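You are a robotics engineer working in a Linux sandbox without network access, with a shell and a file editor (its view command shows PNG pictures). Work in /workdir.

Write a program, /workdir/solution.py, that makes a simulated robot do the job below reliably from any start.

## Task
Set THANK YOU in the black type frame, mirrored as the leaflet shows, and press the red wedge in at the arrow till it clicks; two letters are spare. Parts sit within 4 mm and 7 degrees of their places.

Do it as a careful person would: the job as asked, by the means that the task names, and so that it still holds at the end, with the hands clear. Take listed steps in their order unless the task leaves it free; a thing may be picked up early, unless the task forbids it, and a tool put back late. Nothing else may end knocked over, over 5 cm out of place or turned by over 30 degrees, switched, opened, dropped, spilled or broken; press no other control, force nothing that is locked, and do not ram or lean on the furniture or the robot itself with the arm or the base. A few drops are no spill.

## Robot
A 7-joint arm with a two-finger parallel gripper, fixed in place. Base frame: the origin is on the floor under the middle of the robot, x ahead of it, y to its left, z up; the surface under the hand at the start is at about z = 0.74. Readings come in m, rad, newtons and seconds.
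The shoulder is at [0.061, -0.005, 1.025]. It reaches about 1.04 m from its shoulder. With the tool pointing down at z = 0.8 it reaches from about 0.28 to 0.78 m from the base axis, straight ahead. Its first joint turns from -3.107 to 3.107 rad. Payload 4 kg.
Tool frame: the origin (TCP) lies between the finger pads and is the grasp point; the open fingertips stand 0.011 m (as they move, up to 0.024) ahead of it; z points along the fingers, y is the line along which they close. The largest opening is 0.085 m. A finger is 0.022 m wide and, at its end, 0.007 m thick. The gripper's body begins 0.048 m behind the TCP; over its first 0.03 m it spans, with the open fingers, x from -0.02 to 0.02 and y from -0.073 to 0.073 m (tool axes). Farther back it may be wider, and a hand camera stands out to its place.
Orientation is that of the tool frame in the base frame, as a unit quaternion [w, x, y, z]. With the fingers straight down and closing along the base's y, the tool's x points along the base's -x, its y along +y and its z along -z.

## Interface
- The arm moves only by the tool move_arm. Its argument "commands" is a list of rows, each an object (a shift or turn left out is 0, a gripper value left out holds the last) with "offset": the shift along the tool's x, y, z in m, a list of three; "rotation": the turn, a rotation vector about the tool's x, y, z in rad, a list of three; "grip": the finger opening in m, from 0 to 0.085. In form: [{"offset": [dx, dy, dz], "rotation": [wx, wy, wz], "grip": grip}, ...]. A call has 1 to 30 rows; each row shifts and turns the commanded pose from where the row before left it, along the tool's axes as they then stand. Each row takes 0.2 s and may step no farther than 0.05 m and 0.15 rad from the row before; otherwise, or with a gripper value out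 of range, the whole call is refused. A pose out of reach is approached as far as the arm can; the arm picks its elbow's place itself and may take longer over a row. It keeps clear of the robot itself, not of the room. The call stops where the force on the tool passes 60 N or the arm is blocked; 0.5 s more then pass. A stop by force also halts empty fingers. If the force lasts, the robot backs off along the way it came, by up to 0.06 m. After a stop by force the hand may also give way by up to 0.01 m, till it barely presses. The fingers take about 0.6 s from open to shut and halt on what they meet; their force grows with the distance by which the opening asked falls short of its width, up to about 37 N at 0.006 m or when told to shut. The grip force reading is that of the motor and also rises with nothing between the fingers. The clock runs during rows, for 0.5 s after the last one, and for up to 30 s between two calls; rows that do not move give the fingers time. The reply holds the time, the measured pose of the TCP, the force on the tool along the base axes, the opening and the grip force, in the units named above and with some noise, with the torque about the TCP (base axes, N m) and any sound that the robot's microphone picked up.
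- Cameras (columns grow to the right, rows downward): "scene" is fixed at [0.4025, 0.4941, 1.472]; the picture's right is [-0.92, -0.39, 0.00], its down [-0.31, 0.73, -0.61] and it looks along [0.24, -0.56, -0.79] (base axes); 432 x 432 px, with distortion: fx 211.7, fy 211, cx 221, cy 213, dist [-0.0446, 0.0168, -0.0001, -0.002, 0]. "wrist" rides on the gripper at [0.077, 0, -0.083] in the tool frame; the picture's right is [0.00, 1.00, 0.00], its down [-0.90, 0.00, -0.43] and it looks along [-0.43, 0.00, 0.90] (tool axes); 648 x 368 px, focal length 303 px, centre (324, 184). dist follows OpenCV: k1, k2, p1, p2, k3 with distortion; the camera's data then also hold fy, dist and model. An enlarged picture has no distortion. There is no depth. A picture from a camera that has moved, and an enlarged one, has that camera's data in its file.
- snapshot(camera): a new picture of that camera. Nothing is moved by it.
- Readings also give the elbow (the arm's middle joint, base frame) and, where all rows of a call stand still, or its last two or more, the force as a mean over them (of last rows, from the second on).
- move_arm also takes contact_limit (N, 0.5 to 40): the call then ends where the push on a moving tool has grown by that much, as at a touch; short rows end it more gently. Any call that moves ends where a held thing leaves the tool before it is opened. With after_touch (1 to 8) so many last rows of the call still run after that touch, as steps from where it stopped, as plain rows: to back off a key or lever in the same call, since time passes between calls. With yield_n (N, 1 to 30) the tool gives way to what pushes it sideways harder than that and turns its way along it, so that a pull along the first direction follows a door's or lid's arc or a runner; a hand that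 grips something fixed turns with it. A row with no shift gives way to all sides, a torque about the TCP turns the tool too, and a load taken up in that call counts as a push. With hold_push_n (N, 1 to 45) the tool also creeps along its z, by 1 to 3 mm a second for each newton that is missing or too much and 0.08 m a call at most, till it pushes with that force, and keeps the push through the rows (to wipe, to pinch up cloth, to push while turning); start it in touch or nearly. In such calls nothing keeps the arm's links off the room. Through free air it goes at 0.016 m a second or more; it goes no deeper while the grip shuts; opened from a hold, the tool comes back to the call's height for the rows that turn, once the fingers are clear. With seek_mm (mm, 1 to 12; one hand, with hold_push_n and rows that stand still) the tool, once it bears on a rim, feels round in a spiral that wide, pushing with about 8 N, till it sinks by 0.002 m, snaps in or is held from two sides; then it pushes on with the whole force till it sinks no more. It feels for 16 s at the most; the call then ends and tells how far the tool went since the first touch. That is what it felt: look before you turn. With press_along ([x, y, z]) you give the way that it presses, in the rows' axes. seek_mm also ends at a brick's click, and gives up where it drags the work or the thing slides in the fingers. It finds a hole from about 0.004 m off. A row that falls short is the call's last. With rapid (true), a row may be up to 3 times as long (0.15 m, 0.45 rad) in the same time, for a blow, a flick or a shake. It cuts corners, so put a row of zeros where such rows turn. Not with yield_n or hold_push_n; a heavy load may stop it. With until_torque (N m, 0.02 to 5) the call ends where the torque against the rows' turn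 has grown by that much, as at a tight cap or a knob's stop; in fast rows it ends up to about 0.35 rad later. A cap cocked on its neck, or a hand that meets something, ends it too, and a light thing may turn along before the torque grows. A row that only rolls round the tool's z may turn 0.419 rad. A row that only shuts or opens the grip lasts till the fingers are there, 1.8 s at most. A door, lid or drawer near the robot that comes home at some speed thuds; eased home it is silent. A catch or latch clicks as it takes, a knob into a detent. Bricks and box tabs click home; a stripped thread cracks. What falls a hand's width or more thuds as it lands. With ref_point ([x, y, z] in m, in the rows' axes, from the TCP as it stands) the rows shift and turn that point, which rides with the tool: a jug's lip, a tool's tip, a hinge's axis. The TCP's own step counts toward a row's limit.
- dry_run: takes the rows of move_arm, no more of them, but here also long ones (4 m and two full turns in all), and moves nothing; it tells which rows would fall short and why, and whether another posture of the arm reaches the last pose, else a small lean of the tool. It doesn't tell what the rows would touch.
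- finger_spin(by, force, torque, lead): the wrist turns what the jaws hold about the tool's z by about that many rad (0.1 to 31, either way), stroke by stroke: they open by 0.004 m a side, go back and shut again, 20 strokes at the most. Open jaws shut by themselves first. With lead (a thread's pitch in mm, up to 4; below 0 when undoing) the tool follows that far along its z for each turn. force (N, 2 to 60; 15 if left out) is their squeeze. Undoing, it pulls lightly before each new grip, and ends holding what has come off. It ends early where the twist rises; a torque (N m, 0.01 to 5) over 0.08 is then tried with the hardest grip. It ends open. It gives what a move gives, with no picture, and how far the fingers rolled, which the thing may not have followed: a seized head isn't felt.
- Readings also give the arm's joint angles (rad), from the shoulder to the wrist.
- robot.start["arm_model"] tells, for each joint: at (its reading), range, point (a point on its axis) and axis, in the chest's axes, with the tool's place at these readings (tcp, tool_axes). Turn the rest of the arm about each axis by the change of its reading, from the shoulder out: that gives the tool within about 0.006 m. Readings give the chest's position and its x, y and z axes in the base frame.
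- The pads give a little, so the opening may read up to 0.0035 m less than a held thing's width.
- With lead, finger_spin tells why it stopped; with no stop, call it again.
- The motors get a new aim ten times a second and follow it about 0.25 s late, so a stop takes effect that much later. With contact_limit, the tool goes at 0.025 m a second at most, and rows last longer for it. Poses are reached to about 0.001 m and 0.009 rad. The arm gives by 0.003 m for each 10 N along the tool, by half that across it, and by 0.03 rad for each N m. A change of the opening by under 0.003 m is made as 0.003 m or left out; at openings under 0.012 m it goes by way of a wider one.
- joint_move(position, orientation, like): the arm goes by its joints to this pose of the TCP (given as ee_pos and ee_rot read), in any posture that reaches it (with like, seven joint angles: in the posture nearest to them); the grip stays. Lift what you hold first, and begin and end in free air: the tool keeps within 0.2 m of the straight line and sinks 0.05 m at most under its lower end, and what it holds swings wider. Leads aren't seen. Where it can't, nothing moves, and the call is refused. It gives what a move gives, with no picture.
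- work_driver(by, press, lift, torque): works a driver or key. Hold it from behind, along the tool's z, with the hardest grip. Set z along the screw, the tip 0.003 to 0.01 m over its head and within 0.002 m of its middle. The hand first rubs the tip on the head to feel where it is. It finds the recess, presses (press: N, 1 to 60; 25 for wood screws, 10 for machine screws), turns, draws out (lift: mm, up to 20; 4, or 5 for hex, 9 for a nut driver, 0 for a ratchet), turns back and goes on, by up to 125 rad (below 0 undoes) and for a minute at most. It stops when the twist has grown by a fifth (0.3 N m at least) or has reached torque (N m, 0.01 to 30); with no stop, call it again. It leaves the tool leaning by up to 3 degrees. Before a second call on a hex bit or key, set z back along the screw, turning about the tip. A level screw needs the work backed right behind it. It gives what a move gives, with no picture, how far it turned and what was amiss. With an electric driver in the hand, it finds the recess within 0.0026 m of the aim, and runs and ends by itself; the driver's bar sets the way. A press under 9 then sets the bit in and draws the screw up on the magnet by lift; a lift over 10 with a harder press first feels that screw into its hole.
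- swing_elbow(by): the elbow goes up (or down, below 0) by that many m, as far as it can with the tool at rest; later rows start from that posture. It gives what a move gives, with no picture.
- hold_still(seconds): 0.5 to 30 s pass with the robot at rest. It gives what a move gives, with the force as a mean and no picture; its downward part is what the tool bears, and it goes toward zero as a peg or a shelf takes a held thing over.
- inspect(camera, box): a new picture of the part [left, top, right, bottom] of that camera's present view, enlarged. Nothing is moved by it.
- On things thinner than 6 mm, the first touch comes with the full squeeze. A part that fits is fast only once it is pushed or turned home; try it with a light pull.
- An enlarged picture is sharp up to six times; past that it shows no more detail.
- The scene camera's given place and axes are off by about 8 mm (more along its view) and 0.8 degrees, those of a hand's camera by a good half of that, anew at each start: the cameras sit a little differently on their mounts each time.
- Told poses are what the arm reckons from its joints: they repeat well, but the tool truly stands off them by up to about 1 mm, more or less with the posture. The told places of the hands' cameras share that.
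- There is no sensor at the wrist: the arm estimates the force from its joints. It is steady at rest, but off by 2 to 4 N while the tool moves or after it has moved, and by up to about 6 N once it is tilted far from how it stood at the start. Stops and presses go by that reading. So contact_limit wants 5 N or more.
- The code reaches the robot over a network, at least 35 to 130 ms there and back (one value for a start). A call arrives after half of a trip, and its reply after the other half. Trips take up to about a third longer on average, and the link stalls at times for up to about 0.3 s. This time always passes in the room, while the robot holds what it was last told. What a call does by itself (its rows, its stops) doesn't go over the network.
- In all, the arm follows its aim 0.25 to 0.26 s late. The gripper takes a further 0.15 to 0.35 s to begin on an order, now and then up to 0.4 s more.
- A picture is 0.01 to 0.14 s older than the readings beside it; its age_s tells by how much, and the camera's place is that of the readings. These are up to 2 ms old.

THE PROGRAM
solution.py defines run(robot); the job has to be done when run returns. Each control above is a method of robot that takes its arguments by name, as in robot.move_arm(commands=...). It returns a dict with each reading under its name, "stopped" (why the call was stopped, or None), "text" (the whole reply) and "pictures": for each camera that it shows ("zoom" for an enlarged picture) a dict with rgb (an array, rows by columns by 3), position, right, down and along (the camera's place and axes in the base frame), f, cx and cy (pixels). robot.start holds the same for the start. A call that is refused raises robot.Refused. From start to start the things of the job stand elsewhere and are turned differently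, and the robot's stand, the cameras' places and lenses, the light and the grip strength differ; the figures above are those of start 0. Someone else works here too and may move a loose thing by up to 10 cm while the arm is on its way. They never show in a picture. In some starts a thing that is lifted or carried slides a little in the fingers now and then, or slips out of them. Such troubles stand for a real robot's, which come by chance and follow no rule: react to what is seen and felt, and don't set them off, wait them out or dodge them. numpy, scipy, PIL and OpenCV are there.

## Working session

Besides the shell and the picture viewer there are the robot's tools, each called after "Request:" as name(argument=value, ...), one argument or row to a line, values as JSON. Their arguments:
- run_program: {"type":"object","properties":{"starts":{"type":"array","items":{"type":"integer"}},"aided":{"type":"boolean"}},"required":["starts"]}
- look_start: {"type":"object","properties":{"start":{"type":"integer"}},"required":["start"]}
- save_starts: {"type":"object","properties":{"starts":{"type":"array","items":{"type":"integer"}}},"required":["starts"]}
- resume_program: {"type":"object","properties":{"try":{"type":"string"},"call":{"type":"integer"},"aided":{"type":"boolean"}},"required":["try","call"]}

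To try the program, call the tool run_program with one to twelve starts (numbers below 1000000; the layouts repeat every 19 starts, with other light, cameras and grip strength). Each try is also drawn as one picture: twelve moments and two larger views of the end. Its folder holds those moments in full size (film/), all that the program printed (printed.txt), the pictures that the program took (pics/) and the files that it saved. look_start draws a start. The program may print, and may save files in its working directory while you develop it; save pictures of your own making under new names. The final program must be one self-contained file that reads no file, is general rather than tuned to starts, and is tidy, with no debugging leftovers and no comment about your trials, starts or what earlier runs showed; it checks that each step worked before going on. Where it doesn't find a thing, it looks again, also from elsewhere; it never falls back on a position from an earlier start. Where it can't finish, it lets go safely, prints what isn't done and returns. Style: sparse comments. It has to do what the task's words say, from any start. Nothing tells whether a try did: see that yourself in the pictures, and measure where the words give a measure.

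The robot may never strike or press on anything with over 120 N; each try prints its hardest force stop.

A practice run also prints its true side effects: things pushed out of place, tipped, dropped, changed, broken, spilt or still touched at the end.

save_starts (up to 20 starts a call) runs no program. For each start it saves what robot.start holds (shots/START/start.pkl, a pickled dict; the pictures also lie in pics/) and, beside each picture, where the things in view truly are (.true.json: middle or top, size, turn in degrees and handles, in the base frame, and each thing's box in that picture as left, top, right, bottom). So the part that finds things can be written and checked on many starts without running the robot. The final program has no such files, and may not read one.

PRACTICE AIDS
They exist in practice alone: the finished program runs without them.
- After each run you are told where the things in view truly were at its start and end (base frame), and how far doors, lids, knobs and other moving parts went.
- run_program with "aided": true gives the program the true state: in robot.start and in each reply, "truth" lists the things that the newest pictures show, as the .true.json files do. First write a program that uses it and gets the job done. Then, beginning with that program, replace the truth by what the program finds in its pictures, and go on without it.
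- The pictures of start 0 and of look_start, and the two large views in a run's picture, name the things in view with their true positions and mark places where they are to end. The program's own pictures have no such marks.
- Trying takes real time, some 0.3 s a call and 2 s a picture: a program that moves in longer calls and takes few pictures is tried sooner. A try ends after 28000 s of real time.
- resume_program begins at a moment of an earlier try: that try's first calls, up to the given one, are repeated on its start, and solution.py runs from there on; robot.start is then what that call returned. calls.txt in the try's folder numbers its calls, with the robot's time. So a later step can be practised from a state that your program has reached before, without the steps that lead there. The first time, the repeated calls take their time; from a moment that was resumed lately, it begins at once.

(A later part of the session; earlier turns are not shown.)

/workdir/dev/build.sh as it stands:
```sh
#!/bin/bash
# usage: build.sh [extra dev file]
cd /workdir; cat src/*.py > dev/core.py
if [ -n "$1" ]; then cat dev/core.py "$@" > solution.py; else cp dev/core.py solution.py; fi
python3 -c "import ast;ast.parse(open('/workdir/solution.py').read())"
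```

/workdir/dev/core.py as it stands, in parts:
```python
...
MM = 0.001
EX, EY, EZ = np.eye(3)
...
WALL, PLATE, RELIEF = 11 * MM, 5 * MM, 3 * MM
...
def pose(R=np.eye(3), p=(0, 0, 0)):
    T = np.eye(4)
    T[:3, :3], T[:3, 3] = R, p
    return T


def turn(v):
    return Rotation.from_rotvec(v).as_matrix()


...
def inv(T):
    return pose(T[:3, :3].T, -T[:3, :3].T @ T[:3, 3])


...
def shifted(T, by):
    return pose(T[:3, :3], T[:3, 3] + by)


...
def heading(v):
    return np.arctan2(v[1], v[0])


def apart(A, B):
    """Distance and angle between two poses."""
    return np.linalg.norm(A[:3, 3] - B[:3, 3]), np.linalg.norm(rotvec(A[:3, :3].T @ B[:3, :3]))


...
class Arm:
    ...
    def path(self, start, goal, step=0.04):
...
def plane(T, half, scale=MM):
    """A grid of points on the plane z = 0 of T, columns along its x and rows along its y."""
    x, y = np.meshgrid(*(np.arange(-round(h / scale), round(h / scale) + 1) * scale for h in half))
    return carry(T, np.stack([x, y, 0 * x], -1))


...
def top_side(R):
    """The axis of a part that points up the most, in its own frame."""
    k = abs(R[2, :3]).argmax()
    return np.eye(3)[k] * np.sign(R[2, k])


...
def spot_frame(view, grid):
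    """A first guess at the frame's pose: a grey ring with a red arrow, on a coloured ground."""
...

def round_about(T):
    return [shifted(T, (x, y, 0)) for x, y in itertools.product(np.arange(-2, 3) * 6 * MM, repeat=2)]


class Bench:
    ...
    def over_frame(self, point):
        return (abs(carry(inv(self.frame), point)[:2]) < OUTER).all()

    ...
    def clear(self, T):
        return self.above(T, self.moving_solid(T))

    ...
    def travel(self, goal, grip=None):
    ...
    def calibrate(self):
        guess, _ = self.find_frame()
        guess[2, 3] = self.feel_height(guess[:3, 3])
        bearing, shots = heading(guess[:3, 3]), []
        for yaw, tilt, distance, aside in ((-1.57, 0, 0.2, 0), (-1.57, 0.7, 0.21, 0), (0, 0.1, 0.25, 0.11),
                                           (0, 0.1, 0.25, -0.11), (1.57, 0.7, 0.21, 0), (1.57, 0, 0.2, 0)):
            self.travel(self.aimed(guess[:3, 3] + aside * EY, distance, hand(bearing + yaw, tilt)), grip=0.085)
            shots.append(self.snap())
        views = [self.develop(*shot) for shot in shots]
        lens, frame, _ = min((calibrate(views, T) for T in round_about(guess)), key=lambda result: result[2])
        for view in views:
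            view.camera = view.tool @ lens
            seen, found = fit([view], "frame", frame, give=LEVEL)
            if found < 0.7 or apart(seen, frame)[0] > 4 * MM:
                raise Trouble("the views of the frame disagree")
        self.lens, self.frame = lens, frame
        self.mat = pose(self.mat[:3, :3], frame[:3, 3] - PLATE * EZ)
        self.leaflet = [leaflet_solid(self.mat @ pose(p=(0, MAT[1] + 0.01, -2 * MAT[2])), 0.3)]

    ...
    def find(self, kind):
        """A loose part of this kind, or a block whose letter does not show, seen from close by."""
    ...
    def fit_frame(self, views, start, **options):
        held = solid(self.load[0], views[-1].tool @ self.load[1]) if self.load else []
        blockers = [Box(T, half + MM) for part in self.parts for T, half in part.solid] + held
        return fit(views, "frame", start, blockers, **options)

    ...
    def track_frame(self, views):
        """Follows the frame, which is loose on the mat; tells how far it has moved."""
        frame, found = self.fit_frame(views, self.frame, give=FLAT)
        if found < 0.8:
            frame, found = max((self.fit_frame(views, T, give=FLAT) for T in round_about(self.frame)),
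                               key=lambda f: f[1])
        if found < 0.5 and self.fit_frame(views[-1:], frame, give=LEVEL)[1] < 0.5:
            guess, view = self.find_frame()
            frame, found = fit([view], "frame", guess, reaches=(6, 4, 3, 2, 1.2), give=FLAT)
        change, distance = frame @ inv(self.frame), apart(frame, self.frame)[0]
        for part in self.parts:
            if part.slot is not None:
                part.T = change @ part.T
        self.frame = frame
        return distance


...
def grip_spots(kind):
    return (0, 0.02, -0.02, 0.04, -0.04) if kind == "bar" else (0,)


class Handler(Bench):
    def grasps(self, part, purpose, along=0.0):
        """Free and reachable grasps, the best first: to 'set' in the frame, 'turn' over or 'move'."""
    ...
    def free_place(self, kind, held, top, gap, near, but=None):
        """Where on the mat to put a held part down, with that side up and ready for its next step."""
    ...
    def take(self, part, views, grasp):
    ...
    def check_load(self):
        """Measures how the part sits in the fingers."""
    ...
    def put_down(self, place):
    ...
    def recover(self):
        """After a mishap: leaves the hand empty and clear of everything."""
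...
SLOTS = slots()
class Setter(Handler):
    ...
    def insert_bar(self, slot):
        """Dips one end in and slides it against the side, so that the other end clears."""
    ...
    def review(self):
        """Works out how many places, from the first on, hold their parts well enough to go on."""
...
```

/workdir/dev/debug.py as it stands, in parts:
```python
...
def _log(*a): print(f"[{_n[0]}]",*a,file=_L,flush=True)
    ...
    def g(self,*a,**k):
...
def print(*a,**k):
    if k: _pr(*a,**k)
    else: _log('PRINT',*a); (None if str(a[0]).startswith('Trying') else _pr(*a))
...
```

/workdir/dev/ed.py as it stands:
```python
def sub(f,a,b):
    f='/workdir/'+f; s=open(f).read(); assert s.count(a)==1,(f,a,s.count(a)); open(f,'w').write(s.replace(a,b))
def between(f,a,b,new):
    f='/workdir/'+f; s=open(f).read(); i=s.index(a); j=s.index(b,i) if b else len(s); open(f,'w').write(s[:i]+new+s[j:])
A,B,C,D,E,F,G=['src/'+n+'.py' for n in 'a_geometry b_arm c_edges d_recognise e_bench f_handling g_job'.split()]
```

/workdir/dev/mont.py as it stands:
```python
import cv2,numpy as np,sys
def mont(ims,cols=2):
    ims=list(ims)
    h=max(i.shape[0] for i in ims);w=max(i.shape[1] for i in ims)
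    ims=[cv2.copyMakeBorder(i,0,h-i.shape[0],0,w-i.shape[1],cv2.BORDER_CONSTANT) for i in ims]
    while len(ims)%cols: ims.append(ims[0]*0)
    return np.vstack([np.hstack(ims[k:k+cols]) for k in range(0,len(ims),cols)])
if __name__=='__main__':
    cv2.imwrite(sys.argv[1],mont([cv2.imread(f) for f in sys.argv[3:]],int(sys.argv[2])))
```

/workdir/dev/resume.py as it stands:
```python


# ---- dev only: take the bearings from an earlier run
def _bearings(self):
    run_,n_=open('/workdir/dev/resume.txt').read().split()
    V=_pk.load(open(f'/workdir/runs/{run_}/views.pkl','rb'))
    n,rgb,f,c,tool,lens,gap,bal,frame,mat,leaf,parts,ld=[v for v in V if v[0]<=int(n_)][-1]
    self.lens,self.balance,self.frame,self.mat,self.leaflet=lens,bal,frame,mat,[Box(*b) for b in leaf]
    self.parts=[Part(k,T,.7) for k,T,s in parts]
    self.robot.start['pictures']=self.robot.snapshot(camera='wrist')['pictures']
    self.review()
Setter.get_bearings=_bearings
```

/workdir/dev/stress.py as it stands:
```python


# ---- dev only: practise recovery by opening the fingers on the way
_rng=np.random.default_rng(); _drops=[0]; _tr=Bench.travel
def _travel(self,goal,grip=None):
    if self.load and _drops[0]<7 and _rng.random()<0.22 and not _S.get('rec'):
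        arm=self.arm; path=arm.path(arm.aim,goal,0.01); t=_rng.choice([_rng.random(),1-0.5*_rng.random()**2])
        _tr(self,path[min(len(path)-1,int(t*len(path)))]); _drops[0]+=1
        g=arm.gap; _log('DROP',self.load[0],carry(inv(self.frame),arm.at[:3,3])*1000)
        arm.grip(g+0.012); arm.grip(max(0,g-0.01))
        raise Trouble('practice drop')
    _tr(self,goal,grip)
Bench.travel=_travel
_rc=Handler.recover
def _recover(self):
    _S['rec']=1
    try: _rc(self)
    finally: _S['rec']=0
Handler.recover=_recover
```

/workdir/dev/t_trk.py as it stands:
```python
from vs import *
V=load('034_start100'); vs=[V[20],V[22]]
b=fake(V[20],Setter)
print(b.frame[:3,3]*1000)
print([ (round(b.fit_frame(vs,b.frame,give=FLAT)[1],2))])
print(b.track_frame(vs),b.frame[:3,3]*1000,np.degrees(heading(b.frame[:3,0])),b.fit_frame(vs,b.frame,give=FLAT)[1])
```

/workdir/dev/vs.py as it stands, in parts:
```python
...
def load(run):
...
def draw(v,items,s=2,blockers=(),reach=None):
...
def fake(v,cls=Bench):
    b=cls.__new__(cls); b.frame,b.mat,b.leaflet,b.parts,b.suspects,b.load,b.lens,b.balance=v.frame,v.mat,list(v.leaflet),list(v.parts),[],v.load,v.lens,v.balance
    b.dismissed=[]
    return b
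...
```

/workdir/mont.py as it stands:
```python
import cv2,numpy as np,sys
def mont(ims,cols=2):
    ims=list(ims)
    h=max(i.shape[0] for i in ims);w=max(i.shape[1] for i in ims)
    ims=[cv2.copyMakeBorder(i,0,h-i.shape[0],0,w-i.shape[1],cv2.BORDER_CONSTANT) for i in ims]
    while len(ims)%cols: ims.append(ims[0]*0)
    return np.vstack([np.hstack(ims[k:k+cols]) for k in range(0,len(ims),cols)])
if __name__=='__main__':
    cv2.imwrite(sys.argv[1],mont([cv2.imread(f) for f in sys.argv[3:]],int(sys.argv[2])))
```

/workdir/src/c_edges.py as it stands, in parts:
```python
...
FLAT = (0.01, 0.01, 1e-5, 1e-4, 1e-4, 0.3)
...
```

```bash
cd /workdir/dev; cat >> t_trk.py <<'EOF'
b=fake(V[20],Setter)
T=pose(turn(np.radians(-86.4)*EZ),(.6148,-.20204,.75502))
f=b.fit_frame(vs,T,give=FLAT); print('true',f[0][:3,3]*1000,f[1])
rs=[b.fit_frame(vs,S,give=FLAT) for S in round_about(b.frame)]
for r in sorted(rs,key=lambda r:-r[1])[:8]: print(r[0][:2,3]*1000,np.degrees(heading(r[0][:3,0])).round(1),round(r[1],2))
cv2.imwrite('/workdir/v/t.png',np.vstack([draw(v,[('frame',f[0])],s=1.5) for v in vs]))
EOF
python3 t_trk.py; grep -n "^def fit" -A32 ../src/c_edges.py; grep -n "^def spot_frame" -A25 ../src/*.py
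```

```text
[ 614.68 -184.79  755.02]
[np.float64(0.43)]
0.009329974886513923 [ 614.15 -194.1   755.02] -86.43201991060336 0.5028420693212903
true [ 614.68 -202.37  755.02] 0.6310401480093863
[ 614.15 -194.1 ] -86.4 0.5
[ 614.15 -194.13] -86.4 0.5
[ 613.62 -185.25] -86.5 0.46
[ 613.61 -185.64] -86.4 0.43
[ 613.12 -177.5 ] -86.5 0.42
[ 613.09 -175.9 ] -86.5 0.41
[ 625.86 -175.55] -90.1 0.33
[ 615.08 -175.63] -89.6 0.31
164:def fit(views, kind, T, blockers=(), reaches=(4, 3, 2, 1.2, 1), give=FREE, axes=np.eye(3)):
165-    """Refines a pose on the edges; also gives the share of the visible edges that were found."""
166-    start, axes = T, np.kron(np.eye(2), axes)
167-    stiffness = axes / np.square(give) @ axes.T
168-    for reach in np.array(reaches) * MM:
169-        found = Match(*map(np.concatenate, zip(*(match_edges(v, kind, T, reach, blockers) for v in views))))
170-        if len(found.miss) < 12:
171-            return start, 0.0
172-        J, weight = jacobian(found, T[:3, 3]), found.weight * found.strength ** 2
173-        pull = np.r_[start[:3, 3] - T[:3, 3], rotvec(start[:3, :3] @ T[:3, :3].T)]
174-        step = robust_step(J, found.miss, weight, reach / 4, stiffness, pull)
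175-        T = nudged(T, step)
176-    close = np.exp(-((found.miss - J @ step) / (0.4 * MM)) ** 2)
177-    return T, np.average(close * found.strength, weights=found.weight)
178-
179-
180-def calibrate(views, frame):
181-    """The camera's true place on the hand and the frame's pose, from views of its floor at a known height."""
182-    lens = LENS
183-    stiffness = np.diag(np.array([0.05, 0.05, 1e-6, 1e-5, 1e-5, 0.5] + [0.02] * 6) ** -2.0)
184-    for reach in np.array([14, 10, 7, 5, 3, 2, 1.5, 1.5]) * MM:
185-        rows = []
186-        for view in views:
187-            view.camera = view.tool @ lens
188-            found = match_edges(view, "floor", frame, reach)
189-            into_tool = np.kron(np.eye(2), view.tool[:3, :3])
190-            rows.append((np.c_[jacobian(found, frame[:3, 3]), -jacobian(found, view.eye) @ into_tool],
191-                         found.miss, found.strength))
192-        J, miss, weight = map(np.concatenate, zip(*rows))
193-        step = robust_step(J, miss, weight, reach / 4, stiffness, np.zeros(12))
194-        frame, lens = nudged(frame, step[:6]), nudged(lens, step[6:])
195-    return lens, frame, np.median(abs(miss - J @ step))
196-
../src/d_recognise.py:200:def spot_frame(view, grid):
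../src/d_recognise.py-201-    """A first guess at the frame's pose: a grey ring with a red arrow, on a coloured ground."""
../src/d_recognise.py-202-    red, blue, _ = view.tones(grid)
../src/d_recognise.py-203-    grey = (np.where((abs(red) < 0.22) & (blue > -0.07), 1, -1) * view.covers(grid)).astype(np.float32)
../src/d_recognise.py-204-    guesses = []
../src/d_recognise.py-205-    for angle in np.radians(np.arange(0, 180, 4)):
../src/d_recognise.py-206-        ring, rim = (stencil([rectangle(a), rectangle(b)], angle, (0.124, 0.124), 2 * MM)
../src/d_recognise.py-207-                     for a, b in ((OUTER, INNER), (OUTER + 0.014, OUTER + 0.002)))
../src/d_recognise.py-208-        response = cv2.filter2D(grey, -1, (ring / ring.sum() - rim / rim.sum()) / 2, borderType=cv2.BORDER_CONSTANT)
../src/d_recognise.py-209-        _, mark, _, (x, y) = cv2.minMaxLoc(response)
../src/d_recognise.py-210-        guesses += [(mark, pose(turn(angle * EZ), grid[y, x] - WALL * EZ))]
../src/d_recognise.py-211-    mark, T = max(guesses, key=lambda g: g[0])
../src/d_recognise.py-212-    arrow = plane(pose(p=(0, -0.061, WALL)), (0.008, 0.006))
../src/d_recognise.py-213-    redness, T = max(((np.mean(view.tones(carry(S, arrow))[0] > 0.4), S) for S in (T, T @ pose(turn(np.pi * EZ)))),
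../src/d_recognise.py-214-                     key=lambda g: g[0])
../src/d_recognise.py-215-    return T if mark > 0.55 and redness > 0.1 else None
../src/d_recognise.py-216-
../src/d_recognise.py-217-
```

```bash
cd /workdir/dev; cat t_rev.py | head -30; cat > t_trk2.py <<'EOF'
from vs import *
import sys
from multiprocessing import Pool
def one(run):
    V=load(run); out=[]
    ks=sorted(V)
    for k in ks[12:]:
        v=V[k]
        if v.frame is None: continue
        if v.load and np.linalg.norm(v.tool[:2,3]-v.frame[:2,3])<0.07 and v.f<400:
            b=fake(v,Setter); out.append(round(b.fit_frame([v],b.frame,give=FLAT)[1],2))
    rev=[]
    for a,c in zip(ks,ks[1:]):
        if c-a<=3 and abs(V[a].f/V[c].f-1)<.01 and 340<V[a].f*648/V[a].rgb.shape[1]<390 and V[a].frame is not None:
            b=fake(V[c],Setter); rev.append(round(b.fit_frame([V[a],V[c]],b.frame,give=FLAT)[1],2))
    return run,np.sort(out)[[0,1,len(out)//2]],np.sort(rev)[[0,1,len(rev)//2]] if rev else None
with Pool(4) as p:
    for r in p.map(one,[f'030_start{n}' for n in range(100,112)]): print(r)
EOF
python3 t_trk2.py
```

```text
import sys,os; sys.path.insert(0,'/workdir/dev')
from vs import *
from multiprocessing import Pool
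def job(run):
    raw=pickle.load(open(f'/workdir/runs/{run}/views.pkl','rb')); V=load(run); f0=raw[0][2]
    idx=[i for i in range(len(raw)-1) if abs(raw[i][2]/f0-1.2)<.03 and abs(raw[i+1][2]/f0-1.2)<.03 and (i+2>=len(raw) or abs(raw[i+2][2]/f0-1.2)>.03 or run.endswith('106'))]
    out=[]
    for i in idx[-4:]:
        views=[V[raw[i][0]],V[raw[i+1][0]]]; b=fake(views[0],Setter); b.parts=[Part(k,T,.7) for k,T,s in raw[i][11]]
        for slot in SLOTS:
            c=[p for p in b.parts if not p.slot and b.seated(p,slot,np.array({"bar": (3, 24, 3), "wedge": (4, 3, 9)}.get(slot.kind, (11, 6, 3)))*MM,.2)]
            if c: c[0].slot=slot
        b.track_frame(views)
        for v in views: b.anchor(v)
        b.measure(views)
        p=[p for p in b.parts if p.slot==SLOTS[5]]
        out.append(f"{len(b.set_parts())}:"+(f"{b.misfit(p[0],p[0].slot)[0][1]*1000:.1f}/{p[0].score:.2f}" if p else '-'))
    return run,out
if __name__=='__main__':
    with Pool(2) as P:
        for r in P.imap(job,[d for d in sorted(os.listdir('runs')) if d[:3] in sys.argv[1:]]): print(*r)
('030_start100', array([0.86, 0.88, 0.91]), array([0.72, 0.74, 0.86]))
('030_start101', array([0.57, 0.61, 0.83]), array([0.66, 0.67, 0.75]))
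('030_start102', array([0.66, 0.67, 0.83]), array([0.6 , 0.62, 0.71]))
('030_start103', array([0.83, 0.85, 0.9 ]), array([0.37, 0.39, 0.45]))
('030_start104', array([0.74, 0.76, 0.91]), array([0.7 , 0.72, 0.81]))
('030_start105', array([0.76, 0.77, 0.89]), array([0.81, 0.84, 0.88]))
('030_start106', array([0.84, 0.87, 0.92]), array([0.76, 0.78, 0.9 ]))
('030_start107', array([0.62, 0.71, 0.9 ]), array([0.55, 0.57, 0.73]))
('030_start108', array([0.71, 0.75, 0.81]), array([0.67, 0.69, 0.83]))
('030_start109', array([0.82, 0.82, 0.9 ]), array([0.85, 0.85, 0.92]))
('030_start110', array([0.7 , 0.72, 0.86]), array([0.74, 0.75, 0.8 ]))
('030_start111', array([0.8 , 0.82, 0.91]), array([0.63, 0.63, 0.83]))
```

```bash
cd /workdir/dev; cat > t_trk.py <<'EOF'
from vs import *
import time
V=load('034_start100'); vs=[V[20],V[22]]
b=fake(V[20],Setter)
for v in vs:
    t=time.time(); g=spot_frame(v,plane(b.frame@pose(p=WALL*EZ),(.16,.16),2*MM)); print(None if g is None else (g[:3,3]*1000,np.degrees(heading(g[:3,0]))),time.time()-t)
    if g is not None:
        f=b.fit_frame(vs,g,give=FLAT); print(f[0][:3,3]*1000,f[1])
EOF
python3 t_trk.py; grep -n "^def plane" -A8 ../src/*.py; grep -n "^def stencil" -A10 ../src/*.py
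```

```text
None 0.14606690406799316
(array([ 616.68, -200.79,  755.02]), np.float64(4.0)) 0.1412351131439209
[ 615.25 -202.75  755.02] 0.20633549112566157
../src/c_edges.py:55:def plane(T, half, scale=MM):
../src/c_edges.py-56-    """A grid of points on the plane z = 0 of T, columns along its x and rows along its y."""
../src/c_edges.py-57-    x, y = np.meshgrid(*(np.arange(-round(h / scale), round(h / scale) + 1) * scale for h in half))
../src/c_edges.py-58-    return carry(T, np.stack([x, y, 0 * x], -1))
../src/c_edges.py-59-
../src/c_edges.py-60-
../src/c_edges.py-61-# Points on a model's edges; each shows where both of its normals face the camera.
../src/c_edges.py-62-Edges = namedtuple("Edges", "point tangent first second weight")
../src/c_edges.py-63-
../src/d_recognise.py:17:def stencil(outlines, angle, half, scale):
../src/d_recognise.py-18-    """Outlines in mm, turned and drawn on the grid that plane() gives."""
../src/d_recognise.py-19-    w, h = (2 * round(v / scale) + 1 for v in half)
../src/d_recognise.py-20-    image = np.zeros((4 * h, 4 * w), np.uint8)
../src/d_recognise.py-21-    spin = turn(angle * EZ)[:2, :2]
../src/d_recognise.py-22-    shapes = [(np.array(o) @ spin.T * MM / scale * 4 + [2 * w - 0.5, 2 * h - 0.5]) for o in outlines]
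../src/d_recognise.py-23-    cv2.fillPoly(image, [s.round().astype(np.int32) for s in shapes], 255)
../src/d_recognise.py-24-    return cv2.resize(image, (w, h), interpolation=cv2.INTER_AREA).astype(np.float32) / 255
../src/d_recognise.py-25-
../src/d_recognise.py-26-
../src/d_recognise.py-27-def rectangle(half):
```

```bash
cd /workdir; cat > /tmp/e6.py <<'EOF'
import sys; sys.path.insert(0,'/workdir/dev')
from ed import *
sub(E,'''            frame, found = max((self.fit_frame(views, T, give=FLAT) for T in round_about(self.frame)),
                               key=lambda f: f[1])
''','''            grid = plane(pose(p=self.frame[:3, 3] + WALL * EZ), (0.16, 0.16), 2 * MM)
            starts = [spot_frame(view, grid) for view in views] + round_about(self.frame)
            frame, found = max((self.fit_frame(views, T, give=FLAT) for T in starts if T is not None),
                               key=lambda f: f[1])
''')
EOF
python3 /tmp/e6.py; dev/build.sh dev/debug.py dev/resume.py; cd dev; cat > t_trk.py <<'EOF'
from vs import *
from multiprocessing import Pool
V=load('034_start100'); vs=[V[20],V[22]]
b=fake(V[20],Setter)
print(b.track_frame(vs),b.frame[:3,3]*1000,np.degrees(heading(b.frame[:3,0])))
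def one(run):
    V=load(run); ks=sorted(V); out=[]
    for k in ks[12:]:
        v=V[k]
        if v.frame is not None and v.load and np.linalg.norm(v.tool[:2,3]-v.frame[:2,3])<0.07 and v.f<400:
            b=fake(v,Setter); out.append(b.track_frame([v]))
    for a,c in zip(ks,ks[1:]):
        if c-a<=3 and abs(V[a].f/V[c].f-1)<.01 and 340<V[a].f*648/V[a].rgb.shape[1]<390 and V[a].frame is not None:
            b=fake(V[c],Setter); out.append(b.track_frame([V[a],V[c]]))
    return run,len(out),np.sort(out)[-3:]*1000
with Pool(2) as p:
    for r in p.map(one,[f'030_start{n}' for n in (101,102,103,107,108,111)]): print(r)
EOF
time python3 t_trk.py
```

```text
0.017582609943654168 [ 614.68 -202.37  755.03] -86.55791311358905
('030_start101', 31, array([ 1.24, 15.19, 15.21]))
('030_start102', 36, array([ 0.9 ,  0.92, 22.99]))
('030_start103', 30, array([1.71, 1.9 , 1.92]))
('030_start107', 31, array([ 1.17, 17.22, 17.26]))
('030_start108', 44, array([0.85, 0.94, 0.99]))
('030_start111', 36, array([0.53, 0.61, 0.62]))
real	1m27.151s
user	2m42.857s
sys	0m0.959s
```

```bash
cd /workdir/dev; cat > t_trk3.py <<'EOF'
from vs import *
from multiprocessing import Pool
def one(run):
    V=load(run); ks=sorted(V); out=[]; cases=[]
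    for k in ks[12:]:
        v=V[k]
        if v.frame is not None and v.load and np.linalg.norm(v.tool[:2,3]-v.frame[:2,3])<0.07 and v.f<400: cases.append([v])
    for a,c in zip(ks,ks[1:]):
        if c-a<=3 and abs(V[a].f/V[c].f-1)<.01 and 340<V[a].f*648/V[a].rgb.shape[1]<390 and V[a].frame is not None: cases.append([V[a],V[c]])
    for vs in cases:
        b=fake(vs[-1],Setter); f0=b.fit_frame(vs,b.frame,give=FLAT)
        if f0[1]>=.8: continue
        grid = plane(pose(p=b.frame[:3, 3] + WALL * EZ), (0.16, 0.16), 2 * MM)
        sp=[spot_frame(v,grid) for v in vs]
        sf=[b.fit_frame(vs,T,give=FLAT) for T in sp if T is not None]
        ra=[(b.fit_frame(vs,T,give=FLAT),T) for T in round_about(b.frame)]
        far=[(round(f[1],2),round(apart(f[0],b.frame)[0]*1000),round(abs(T-b.frame).max()*1000)) for f,T in ra if apart(f[0],b.frame)[0]>.004]
        m=max(far) if far else (0,)
        fs=[(round(f[1],2),round(apart(f[0],b.frame)[0]*1000)) for f in sf if apart(f[0],b.frame)[0]>.003]
        if m[0]>f0[1]-.1 or fs: out.append(f'{vs[-1].n} nv{len(vs)} load {vs[-1].load and vs[-1].load[0]} f0 {f0[1]:.2f} far {m} spot {fs}')
    return run,out
with Pool(2) as p:
    for r in p.map(one,[f'030_start{n}' for n in (101,102,103,107,108,111)]): print(r[0],*r[1],sep='\n   ')
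EOF
time python3 t_trk3.py | sed 's/np.float64//g'
```

```text
030_start101
   291 nv1 load U f0 0.73 far ((0.65), 11, 12) spot []
   429 nv1 load bar f0 0.57 far ((0.63), 15, 12) spot []
   430 nv1 load bar f0 0.61 far ((0.63), 15, 12) spot []
   506 nv1 load wedge f0 0.67 far ((0.61), 15, 12) spot []
   507 nv1 load wedge f0 0.68 far ((0.62), 16, 12) spot []
   411 nv2 load None f0 0.75 far ((0.68), 17, 12) spot []
030_start102
   331 nv1 load Y f0 0.77 far ((0.68), 11, 6) spot []
   410 nv1 load bar f0 0.67 far ((0.68), 23, 12) spot []
   411 nv1 load bar f0 0.66 far ((0.6), 16, 12) spot []
   482 nv1 load wedge f0 0.67 far ((0.66), 15, 12) spot []
   483 nv1 load wedge f0 0.67 far ((0.66), 16, 12) spot []
   223 nv2 load None f0 0.73 far ((0.64), 17, 12) spot []
   247 nv2 load None f0 0.75 far ((0.67), 17, 12) spot []
   393 nv2 load None f0 0.62 far ((0.54), 17, 12) spot []
030_start103
   169 nv2 load None f0 0.43 far ((0.4), 16, 12) spot []
   217 nv2 load None f0 0.37 far ((0.38), 19, 12) spot []
   260 nv2 load None f0 0.46 far ((0.46), 17, 12) spot []
   285 nv2 load None f0 0.41 far ((0.4), 18, 12) spot []
   341 nv2 load None f0 0.39 far ((0.36), 17, 12) spot []
   395 nv2 load None f0 0.46 far ((0.49), 17, 12) spot []
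   460 nv2 load None f0 0.45 far ((0.38), 7, 6) spot []
   518 nv2 load None f0 0.45 far ((0.39), 7, 6) spot []
   548 nv2 load None f0 0.47 far ((0.42), 18, 12) spot []
   575 nv2 load None f0 0.43 far ((0.4), 24, 12) spot []
   611 nv2 load None f0 0.45 far ((0.42), 18, 12) spot []
030_start107
   451 nv1 load bar f0 0.71 far ((0.71), 16, 12) spot []
   452 nv1 load bar f0 0.62 far ((0.69), 16, 12) spot []
   531 nv1 load wedge f0 0.75 far ((0.73), 21, 12) spot []
   261 nv2 load None f0 0.66 far ((0.59), 17, 12) spot []
   311 nv2 load None f0 0.73 far ((0.73), 17, 12) spot []
   357 nv2 load None f0 0.75 far ((0.7), 17, 12) spot []
   380 nv2 load None f0 0.75 far ((0.66), 17, 12) spot []
   404 nv2 load None f0 0.60 far ((0.54), 16, 12) spot []
   464 nv2 load None f0 0.67 far ((0.68), 17, 12) spot []
   510 nv2 load None f0 0.57 far ((0.53), 16, 12) spot []
030_start108
   139 nv1 load A f0 0.71 far ((0.62), 16, 12) spot []
   275 nv1 load heart f0 0.76 far ((0.69), 4, 6) spot []
   635 nv1 load wedge f0 0.75 far ((0.68), 16, 12) spot []
   636 nv1 load wedge f0 0.75 far ((0.69), 16, 12) spot []
030_start111
   472 nv2 load None f0 0.63 far ((0.53), 10, 12) spot []
real	1m25.757s
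user	2m43.970s
sys	0m0.999s
```

```bash
cd /workdir; cat > /tmp/e7.py <<'EOF'
import sys; sys.path.insert(0,'/workdir/dev')
from ed import *
sub(E,'''            starts = [spot_frame(view, grid) for view in views] + round_about(self.frame)
            frame, found = max((self.fit_frame(views, T, give=FLAT) for T in starts if T is not None),
                               key=lambda f: f[1])
''','''            starts = [spot_frame(view, grid) for view in views] + round_about(self.frame, 1)
            moved = max((self.fit_frame(views, T, give=FLAT) for T in starts if T is not None), key=lambda f: f[1])
            if moved[1] > found + 0.08:
                frame, found = moved
''')
sub(E,'round_about(guess)','round_about(guess, 2)')
sub(E,'''def round_about(T):
    return [shifted(T, (x, y, 0)) for x, y in itertools.product(np.arange(-2, 3) * 6 * MM, repeat=2)]
''','''def round_about(T, steps):
    return [shifted(T, (x, y, 0)) for x, y in itertools.product(np.arange(-steps, steps + 1) * 6 * MM, repeat=2)]
''')
EOF
python3 /tmp/e7.py; cat > dev/flat.py <<'EOF'


# ---- dev only: lay the next bar into the frame on its side
_gb=Setter.get_bearings
def _gb2(self):
    _gb(self)
    for _ in range(8):
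        try:
            bar,views=self.find('bar')
            top=top_side(bar.T)
            if self.over_frame(bar.centre):
                g=[g for a in grip_spots('bar') for g in self.grasps(bar,'move',a)][0]
                place=self.free_place('bar',inv(g.T)@bar.T,g.top,g.width+.01,bar.centre,bar)
                self.take(bar,views,g); self.put_down(place)
            else:
                g=[g for g in self.grasps(bar,'move') if g.T[2,2]<-.999][0]
                g=g._replace(T=shifted(g.T,4*MM*EZ))
                self.take(bar,views,g)
                self.travel(self.clear(self.arm.aim)); self.check_load()
                k,held=self.load
                self.load=k,held@pose(turn(np.pi/2*EX))
                self.check_load=lambda:None
                self.insert_bar(SLOTS[11]._replace(y=-0.019))
                del self.check_load
                self.parts[-1].T=self.parts[-1].T@pose(turn(np.pi/2*EX))
                self.review(); _log('HOOK DONE'); return
        except Trouble as t:
            _log('hook trouble',t); self.recover()
        self.review()
Setter.get_bearings=_gb2
EOF
dev/build.sh dev/debug.py dev/resume.py dev/flat.py; cd dev; python3 t_trk.py
```

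```text
0.017582609943654168 [ 614.68 -202.37  755.03] -86.55791311358905
('030_start101', 31, array([1.23, 1.24, 1.32]))
('030_start102', 36, array([0.9 , 0.9 , 0.91]))
('030_start103', 30, array([1.57, 1.71, 1.9 ]))
('030_start107', 31, array([0.79, 1.  , 1.17]))
('030_start108', 44, array([0.85, 0.94, 0.99]))
('030_start111', 36, array([0.54, 0.61, 0.62]))
```

Request:
resume_program(
  try="030_start100",
  call=481,
)

```text
start 100: the program ran to its end; ended at 1634 s after 445 calls; force stops 0; side effects: none; picture: runs/035_start100/film.png
truly, at the start (base frame, m): letter t type block middle [0.737, -0.368, 0.762], turned 177.0 degrees; letter h type block middle [0.758, -0.107, 0.762], turned 159.0 degrees; letter a type block middle [0.613, -0.541, 0.762], turned -40.0 degrees; letter n type block middle [0.617, 0.127, 0.762], turned 136.0 degrees; letter k type block middle [0.738, 0.024, 0.762], turned 52.0 degrees; heart type block middle [0.694, -0.071, 0.762], turned -11.0 degrees; letter y type block middle [0.585, 0.017, 0.762], turned 54.0 degrees; letter o type block middle [0.708, -0.513, 0.762], turned 60.0 degrees; letter u type block middle [0.73, 0.078, 0.762], turned 131.0 degrees; heart type block middle [0.741, -0.033, 0.762], turned 58.0 degrees; spacing bar middle [0.436, -0.075, 0.755], turned -127.0 degrees; spacing bar middle [0.434, -0.295, 0.754], turned 60.0 degrees; red locking wedge middle [0.543, -0.043, 0.757], turned 16.0 degrees; black type frame middle [0.615, -0.185, 0.758], turned -90.0 degrees; green project board middle [0.615, -0.185, 0.745], turned -90.0 degrees
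truly, at the end (base frame, m): letter t type block middle [0.652, -0.232, 0.767], turned -90.0 degrees; letter h type block middle [0.652, -0.208, 0.767], turned -90.0 degrees; letter a type block middle [0.652, -0.184, 0.767], turned -90.0 degrees; letter n type block middle [0.652, -0.16, 0.767], turned 90.0 degrees; letter k type block middle [0.652, -0.136, 0.767], turned -90.0 degrees; heart type block middle [0.608, -0.136, 0.767], turned -90.0 degrees; letter y type block middle [0.608, -0.208, 0.767], turned -90.0 degrees; letter o type block middle [0.608, -0.184, 0.767], turned -90.0 degrees; letter u type block middle [0.608, -0.16, 0.767], turned -90.0 degrees; heart type block middle [0.608, -0.233, 0.767], turned -90.0 degrees; spacing bar middle [0.586, -0.184, 0.763], turned -90.0 degrees; spacing bar middle [0.63, -0.185, 0.763], turned 90.0 degrees; red locking wedge middle [0.571, -0.185, 0.766], turned 90.0 degrees; black type frame middle [0.615, -0.185, 0.758], turned -90.0 degrees; green project board middle [0.615, -0.185, 0.745], turned -90.0 degrees; letter v type block middle [0.68, -0.33, 0.762], turned -85.0 degrees
THANK YOU is set and the wedge has clicked in.
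```

```bash
cd /workdir; grep -v "  tip" runs/035_start100/log.txt | cut -c1-200
```

```text
[7] review K | N | A | H | T | ba | he | U | O | Y | he | STRAY bar@[ 577.2  -180.08  767.44] top[0 1 0] yaw94 tilt5 s0.83 (7.3s)
[15] examine bar [ 0.58 -0.18  0.77] -> bar@[ 577.25 -180.08  767.56] top[0 1 0] yaw94 tilt5 s0.87 nv3 (1.6s)
[21] take bar@[ 577.23 -180.09  767.5 ] top[0 1 0] yaw94 tilt5 s0.87 ang [-86.  12.   0.] w16 o21 gap16.0 strain0.00 (0.2s)
[28] put_down bar@[ 489.75 -274.57  757.37] top[0 1 0] yaw-90 tilt0 s0.00 (0.1s)
[33] review K | N | A | H | T | ba | he | U | O | Y | he (4.0s)
[40] examine bar [ 0.49 -0.28  0.76] -> bar@[ 489.54 -274.76  757.12] top[0 1 0] yaw-90 tilt0 s0.76 nv3 (2.0s)
[46] take bar@[ 489.46 -274.7   757.12] top[0 1 0] yaw-90 tilt0 s0.76 ang [-90.   0.   0.] w16 o27 gap16.0 strain0.00 (0.8s)
[50] hook trouble no room for the fingers beside bar
[54]   !! move_arm stopped in row 9: the force on the tool changed by [] [0.4891, -0.2744, 0.7829] [-1.1, 2.2, 1.0]
[57] recover  (0.2s)
[62] review K | N | A | H | T | ba | he | U | O | Y | he (4.0s)
[69] examine bar [ 0.49 -0.28  0.76] -> bar@[ 489.1  -274.61  757.12] top[0 1 0] yaw-90 tilt0 s0.73 nv3 (5.5s)
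[77] take bar@[ 489.11 -274.5   757.12] top[0 1 0] yaw-90 tilt0 s0.73 ang [-90.   0.   0.] w16 o27 gap16.0 strain0.00 (0.7s)
[93] review K | N | A | H | T | ba | he | U | O | Y | he | STRAY bar@[ 577.63 -184.52  762.02] top[ 0 -1  0] yaw-90 tilt0 s0.88 (4.5s)
[93] HOOK DONE
[100] examine bar [ 0.58 -0.18  0.76] -> bar@[ 577.73 -184.    762.02] top[0 1 0] yaw-90 tilt2 s0.85 nv3 (1.7s)
[102] examine heart [ 0.61 -0.23  0.77] -> heart@[ 607.88 -231.75  765.02] top[0 0 1] yaw-90 tilt0 s0.85 nv1 (0.7s)
[108] take heart@[ 607.95 -231.47  765.02] top[0 0 1] yaw-89 tilt0 s0.85 ang [-90. -17.  -0.] w30 o41 gap29.9 strain0.00 (0.1s)
[111]   load CHANGED [0.04 0.03 0.33] [-0.   2.3  0. ]
[117] put_down heart@[ 489.92 -275.67  760.29] top[0 0 1] yaw60 tilt1 s0.00 (0.3s)
[122] review K | N | A | H | T | ba | he d(-1.1 -1.5 0.4) a0 s0.72 | U | O | Y d(2.3 -1.5 0.3) a4 s0.80 | STRAY bar@[ 577.33 -184.4   762.02] top[0 1 0] yaw-90 tilt0 s0.87 (4.2s)
[128] examine bar [ 0.58 -0.18  0.76] -> bar@[ 577.67 -184.31  762.02] top[0 1 0] yaw-90 tilt0 s0.73 nv3 (1.8s)
[130] examine Y [ 0.61 -0.21  0.77] -> Y@[ 606.62 -210.99  765.02] top[0 0 1] yaw-94 tilt0 s0.92 nv1 (0.8s)
[137] take Y@[ 606.55 -211.1   765.03] top[0 0 1] yaw-94 tilt0 s0.92 ang [86.  0. -0.] w30 o35 gap29.9 strain0.00 (0.1s)
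[144] put_down Y@[ 490.29 -213.47  760.03] top[0 0 1] yaw-90 tilt0 s0.00 (0.0s)
[148] review K | N | A | H | T | ba | he d(-1.0 -1.5 0.5) a0 s0.71 | U | O | STRAY bar@[ 577.36 -184.43  762.02] top[0 1 0] yaw-90 tilt0 s0.86 (4.1s)
[154] examine bar [ 0.58 -0.18  0.76] -> bar@[ 577.64 -184.26  762.01] top[0 1 0] yaw-90 tilt0 s0.80 nv3 (1.8s)
[156] examine O [ 0.61 -0.18  0.77] -> O@[ 607.21 -184.1   765.02] top[0 0 1] yaw90 tilt0 s0.87 nv1 (0.8s)
[164] take O@[ 607.21 -184.15  765.02] top[0 0 1] yaw90 tilt0 s0.87 ang [90.  9.  0.] w30 o41 gap29.9 strain0.00 (0.1s)
[172] put_down O@[ 490.37 -154.53  760.01] top[0 0 1] yaw60 tilt0 s0.00 (0.1s)
[176] review K | N | A | H | T | ba | he d(-1.1 -1.6 0.4) a0 s0.74 | U | STRAY bar@[ 577.41 -184.44  762.02] top[0 1 0] yaw-90 tilt0 s0.87 (3.8s)
[182] examine bar [ 0.58 -0.18  0.76] -> bar@[ 577.57 -184.53  762.01] top[0 1 0] yaw-90 tilt0 s0.75 nv3 (1.9s)
[185] slide shove bar@[ 583.57 -184.5   762.01] top[0 1 0] yaw-90 tilt0 s0.75 shift [6.   0.03 0.  ] top True (0.0s)
[189] review K | N | A | H | T | ba | he d(-1.1 -1.5 0.3) a0 s0.75 | U | STRAY bar@[ 583.7  -184.18  762.01] top[0 1 0] yaw-90 tilt0 s0.81 (3.8s)
[195] examine bar [ 0.58 -0.18  0.76] -> bar@[ 583.85 -184.06  762.01] top[0 1 0] yaw-90 tilt0 s0.83 nv3 (1.8s)
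[201] take bar@[ 583.86 -184.1   762.01] top[0 1 0] yaw-90 tilt0 s0.83 ang [90. 45. -0.] w16 o21 gap16.0 strain0.29 (0.2s)
[204]   load CHANGED [-1.68 -0.05  3.22] [ 0.   2.6 -0. ]
[210] put_down bar@[490.49 -94.57 810.27] top[1 0 0] yaw-153 tilt1 s0.00 (0.1s)
[214] review K | N | A | H | T | ba | he | U (3.4s)
[216] examine O [ 0.49 -0.15  0.76] -> O@[ 490.97 -154.72  760.12] top[0 0 1] yaw60 tilt0 s0.91 nv1 (0.8s)
[224] take O@[ 490.69 -154.64  760.12] top[0 0 1] yaw60 tilt0 s0.91 ang [60.  9.  0.] w30 o41 gap29.9 strain0.00 (0.1s)
[232] put_down O@[ 489.75 -334.96  760.19] top[0 0 1] yaw60 tilt0 s0.00 (0.0s)
[236] review K | N | A | H | T | ba | he d(-1.0 -1.2 0.4) a0 s0.72 | U (3.4s)
[238] examine O [ 0.49 -0.34  0.76] -> O@[ 490.13 -334.97  760.12] top[0 0 1] yaw60 tilt0 s0.89 nv1 (0.7s)
[246] take O@[ 489.89 -335.14  760.13] top[0 0 1] yaw60 tilt0 s0.89 ang [60. -0.  0.] w30 o41 gap29.9 strain0.00 (0.1s)
[260] review K | N | A | H | T | ba | he d(-1.0 -1.2 0.5) a0 s0.75 | U | O (3.4s)
[262] examine Y [ 0.49 -0.21  0.76] -> Y@[ 490.73 -214.11  760.12] top[0 0 1] yaw-90 tilt0 s0.90 nv1 (0.7s)
[268] take Y@[ 490.73 -214.25  760.12] top[0 0 1] yaw-90 tilt0 s0.90 ang [90. -0.  0.] w30 o41 gap29.9 strain0.00 (0.1s)
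[281] review K | N | A | H | T | ba | he d(-1.1 -1.2 0.4) a0 s0.75 | U | O | Y (3.9s)
[283] examine heart [ 0.49 -0.28  0.76] -> heart@[ 490.24 -275.2   760.12] top[0 0 1] yaw60 tilt0 s0.89 nv1 (0.7s)
[290] take heart@[ 490.04 -275.36  760.12] top[0 0 1] yaw60 tilt0 s0.89 ang [60. -0.  0.] w30 o41 gap29.9 strain0.00 (0.1s)
[309] review K | N | A | H | T | ba | he | U | O | Y | he (4.3s)
[316] examine bar [ 0.49 -0.1   0.81] -> bar@[491.03 -93.72 810.12] top[1 0 0] yaw-74 tilt1 s0.66 nv3 (5.9s)
[323] take bar@[491.04 -93.64 810.12] top[1 0 0] yaw-65 tilt1 s0.66 ang [  1. -37.   0.] w14 o25 gap13.9 strain0.27 (0.8s)
[326]   load CHANGED [ 1.66 -0.17  0.47] [ 0. -3. -0.]
[332] put_down bar@[540.03 145.89 759.17] top[ 0  0 -1] yaw-60 tilt1 s0.00 (0.1s)
[336] review K | N | A | H | T | ba | he d(-1.0 -1.2 0.4) a0 s0.75 | U | O | Y | he (3.9s)
[342] examine bar [0.54 0.15 0.76] -> bar@[541.19 144.55 758.12] top[0 0 1] yaw120 tilt0 s0.78 nv3 (2.1s)
[348] take bar@[541.18 144.54 758.12] top[0 0 1] yaw120 tilt0 s0.78 ang [120.   0.   0.] w14 o25 gap13.9 strain0.00 (0.8s)
[363] review K | N | A | H | T | ba | he | U | O | Y | he | ba d(-0.3 -12.4 -0.0) a0 s0.78 (5.4s)
[370] push_bar  (0.0s)
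[374] review K | N | A | H | T | ba | he | U | O | Y | he | ba (4.7s)
[382] examine wedge [ 0.54 -0.04  0.76] -> wedge@[543.04 -42.88 757.12] top[ 0 -1  0] yaw-164 tilt0 s0.86 nv3 (1.7s)
[392] take wedge@[543.07 -42.86 757.12] top[ 0 -1  0] yaw-164 tilt0 s0.86 ang [106.  45.  -0.] w56 o67 gap55.9 strain0.52 (0.3s)
[395]   load CHANGED [-1.04  0.06  2.17] [-0.   4.9  0. ]
[401] put_down wedge@[565.86 -64.23 761.01] top[0 0 1] yaw-180 tilt1 s0.00 (0.1s)
[406] review K | N | A | H | T | ba d(0.2 1.2 0.0) a0 s0.81 | he | U | O | Y | he | ba (5.0s)
[413] examine wedge [ 0.57 -0.06  0.76] -> wedge@[565.45 -63.01 761.12] top[0 0 1] yaw-180 tilt1 s0.72 nv3 (1.7s)
[421] take wedge@[565.42 -62.89 761.12] top[0 0 1] yaw-179 tilt1 s0.72 ang [ 0.  0. -0.] w14 o25 gap13.9 strain0.00 (0.3s)
[435] review K | N | A | H | T | ba d(0.3 1.3 0.0) a1 s0.74 | he | U | O | Y | he | ba | we (4.7s)
[440]   !! move_arm  ['heard: snap'] [0.5709, -0.1847, 0.8009] [-7.2, 2.3, 22.4]
[441] press_wedge None (0.0s)
[445] review K | N | A | H | T | ba | he | U | O | Y | he | ba | we (4.6s)
[445] PRINT THANK YOU is set and the wedge has clicked in.
```

```bash
cd /workdir; ls runs | tail -4; grep -n "round_about" src/*.py; awk 'length>120{print FILENAME": "FNR}' src/*.py; dev/build.sh dev/debug.py dev/stress.py; python3 -m pyflakes dev/core.py 2>&1 | head; wc -l dev/core.py
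```

```text
032_start100
033_start100
034_start100
035_start100
src/e_bench.py:3:def round_about(T, steps):
src/e_bench.py:173:        lens, frame, _ = min((calibrate(views, T) for T in round_about(guess, 2)), key=lambda result: result[2])
src/e_bench.py:381:            starts = [spot_frame(view, grid) for view in views] + round_about(self.frame, 1)
python3.13: No module named pyflakes
1678 dev/core.py
```

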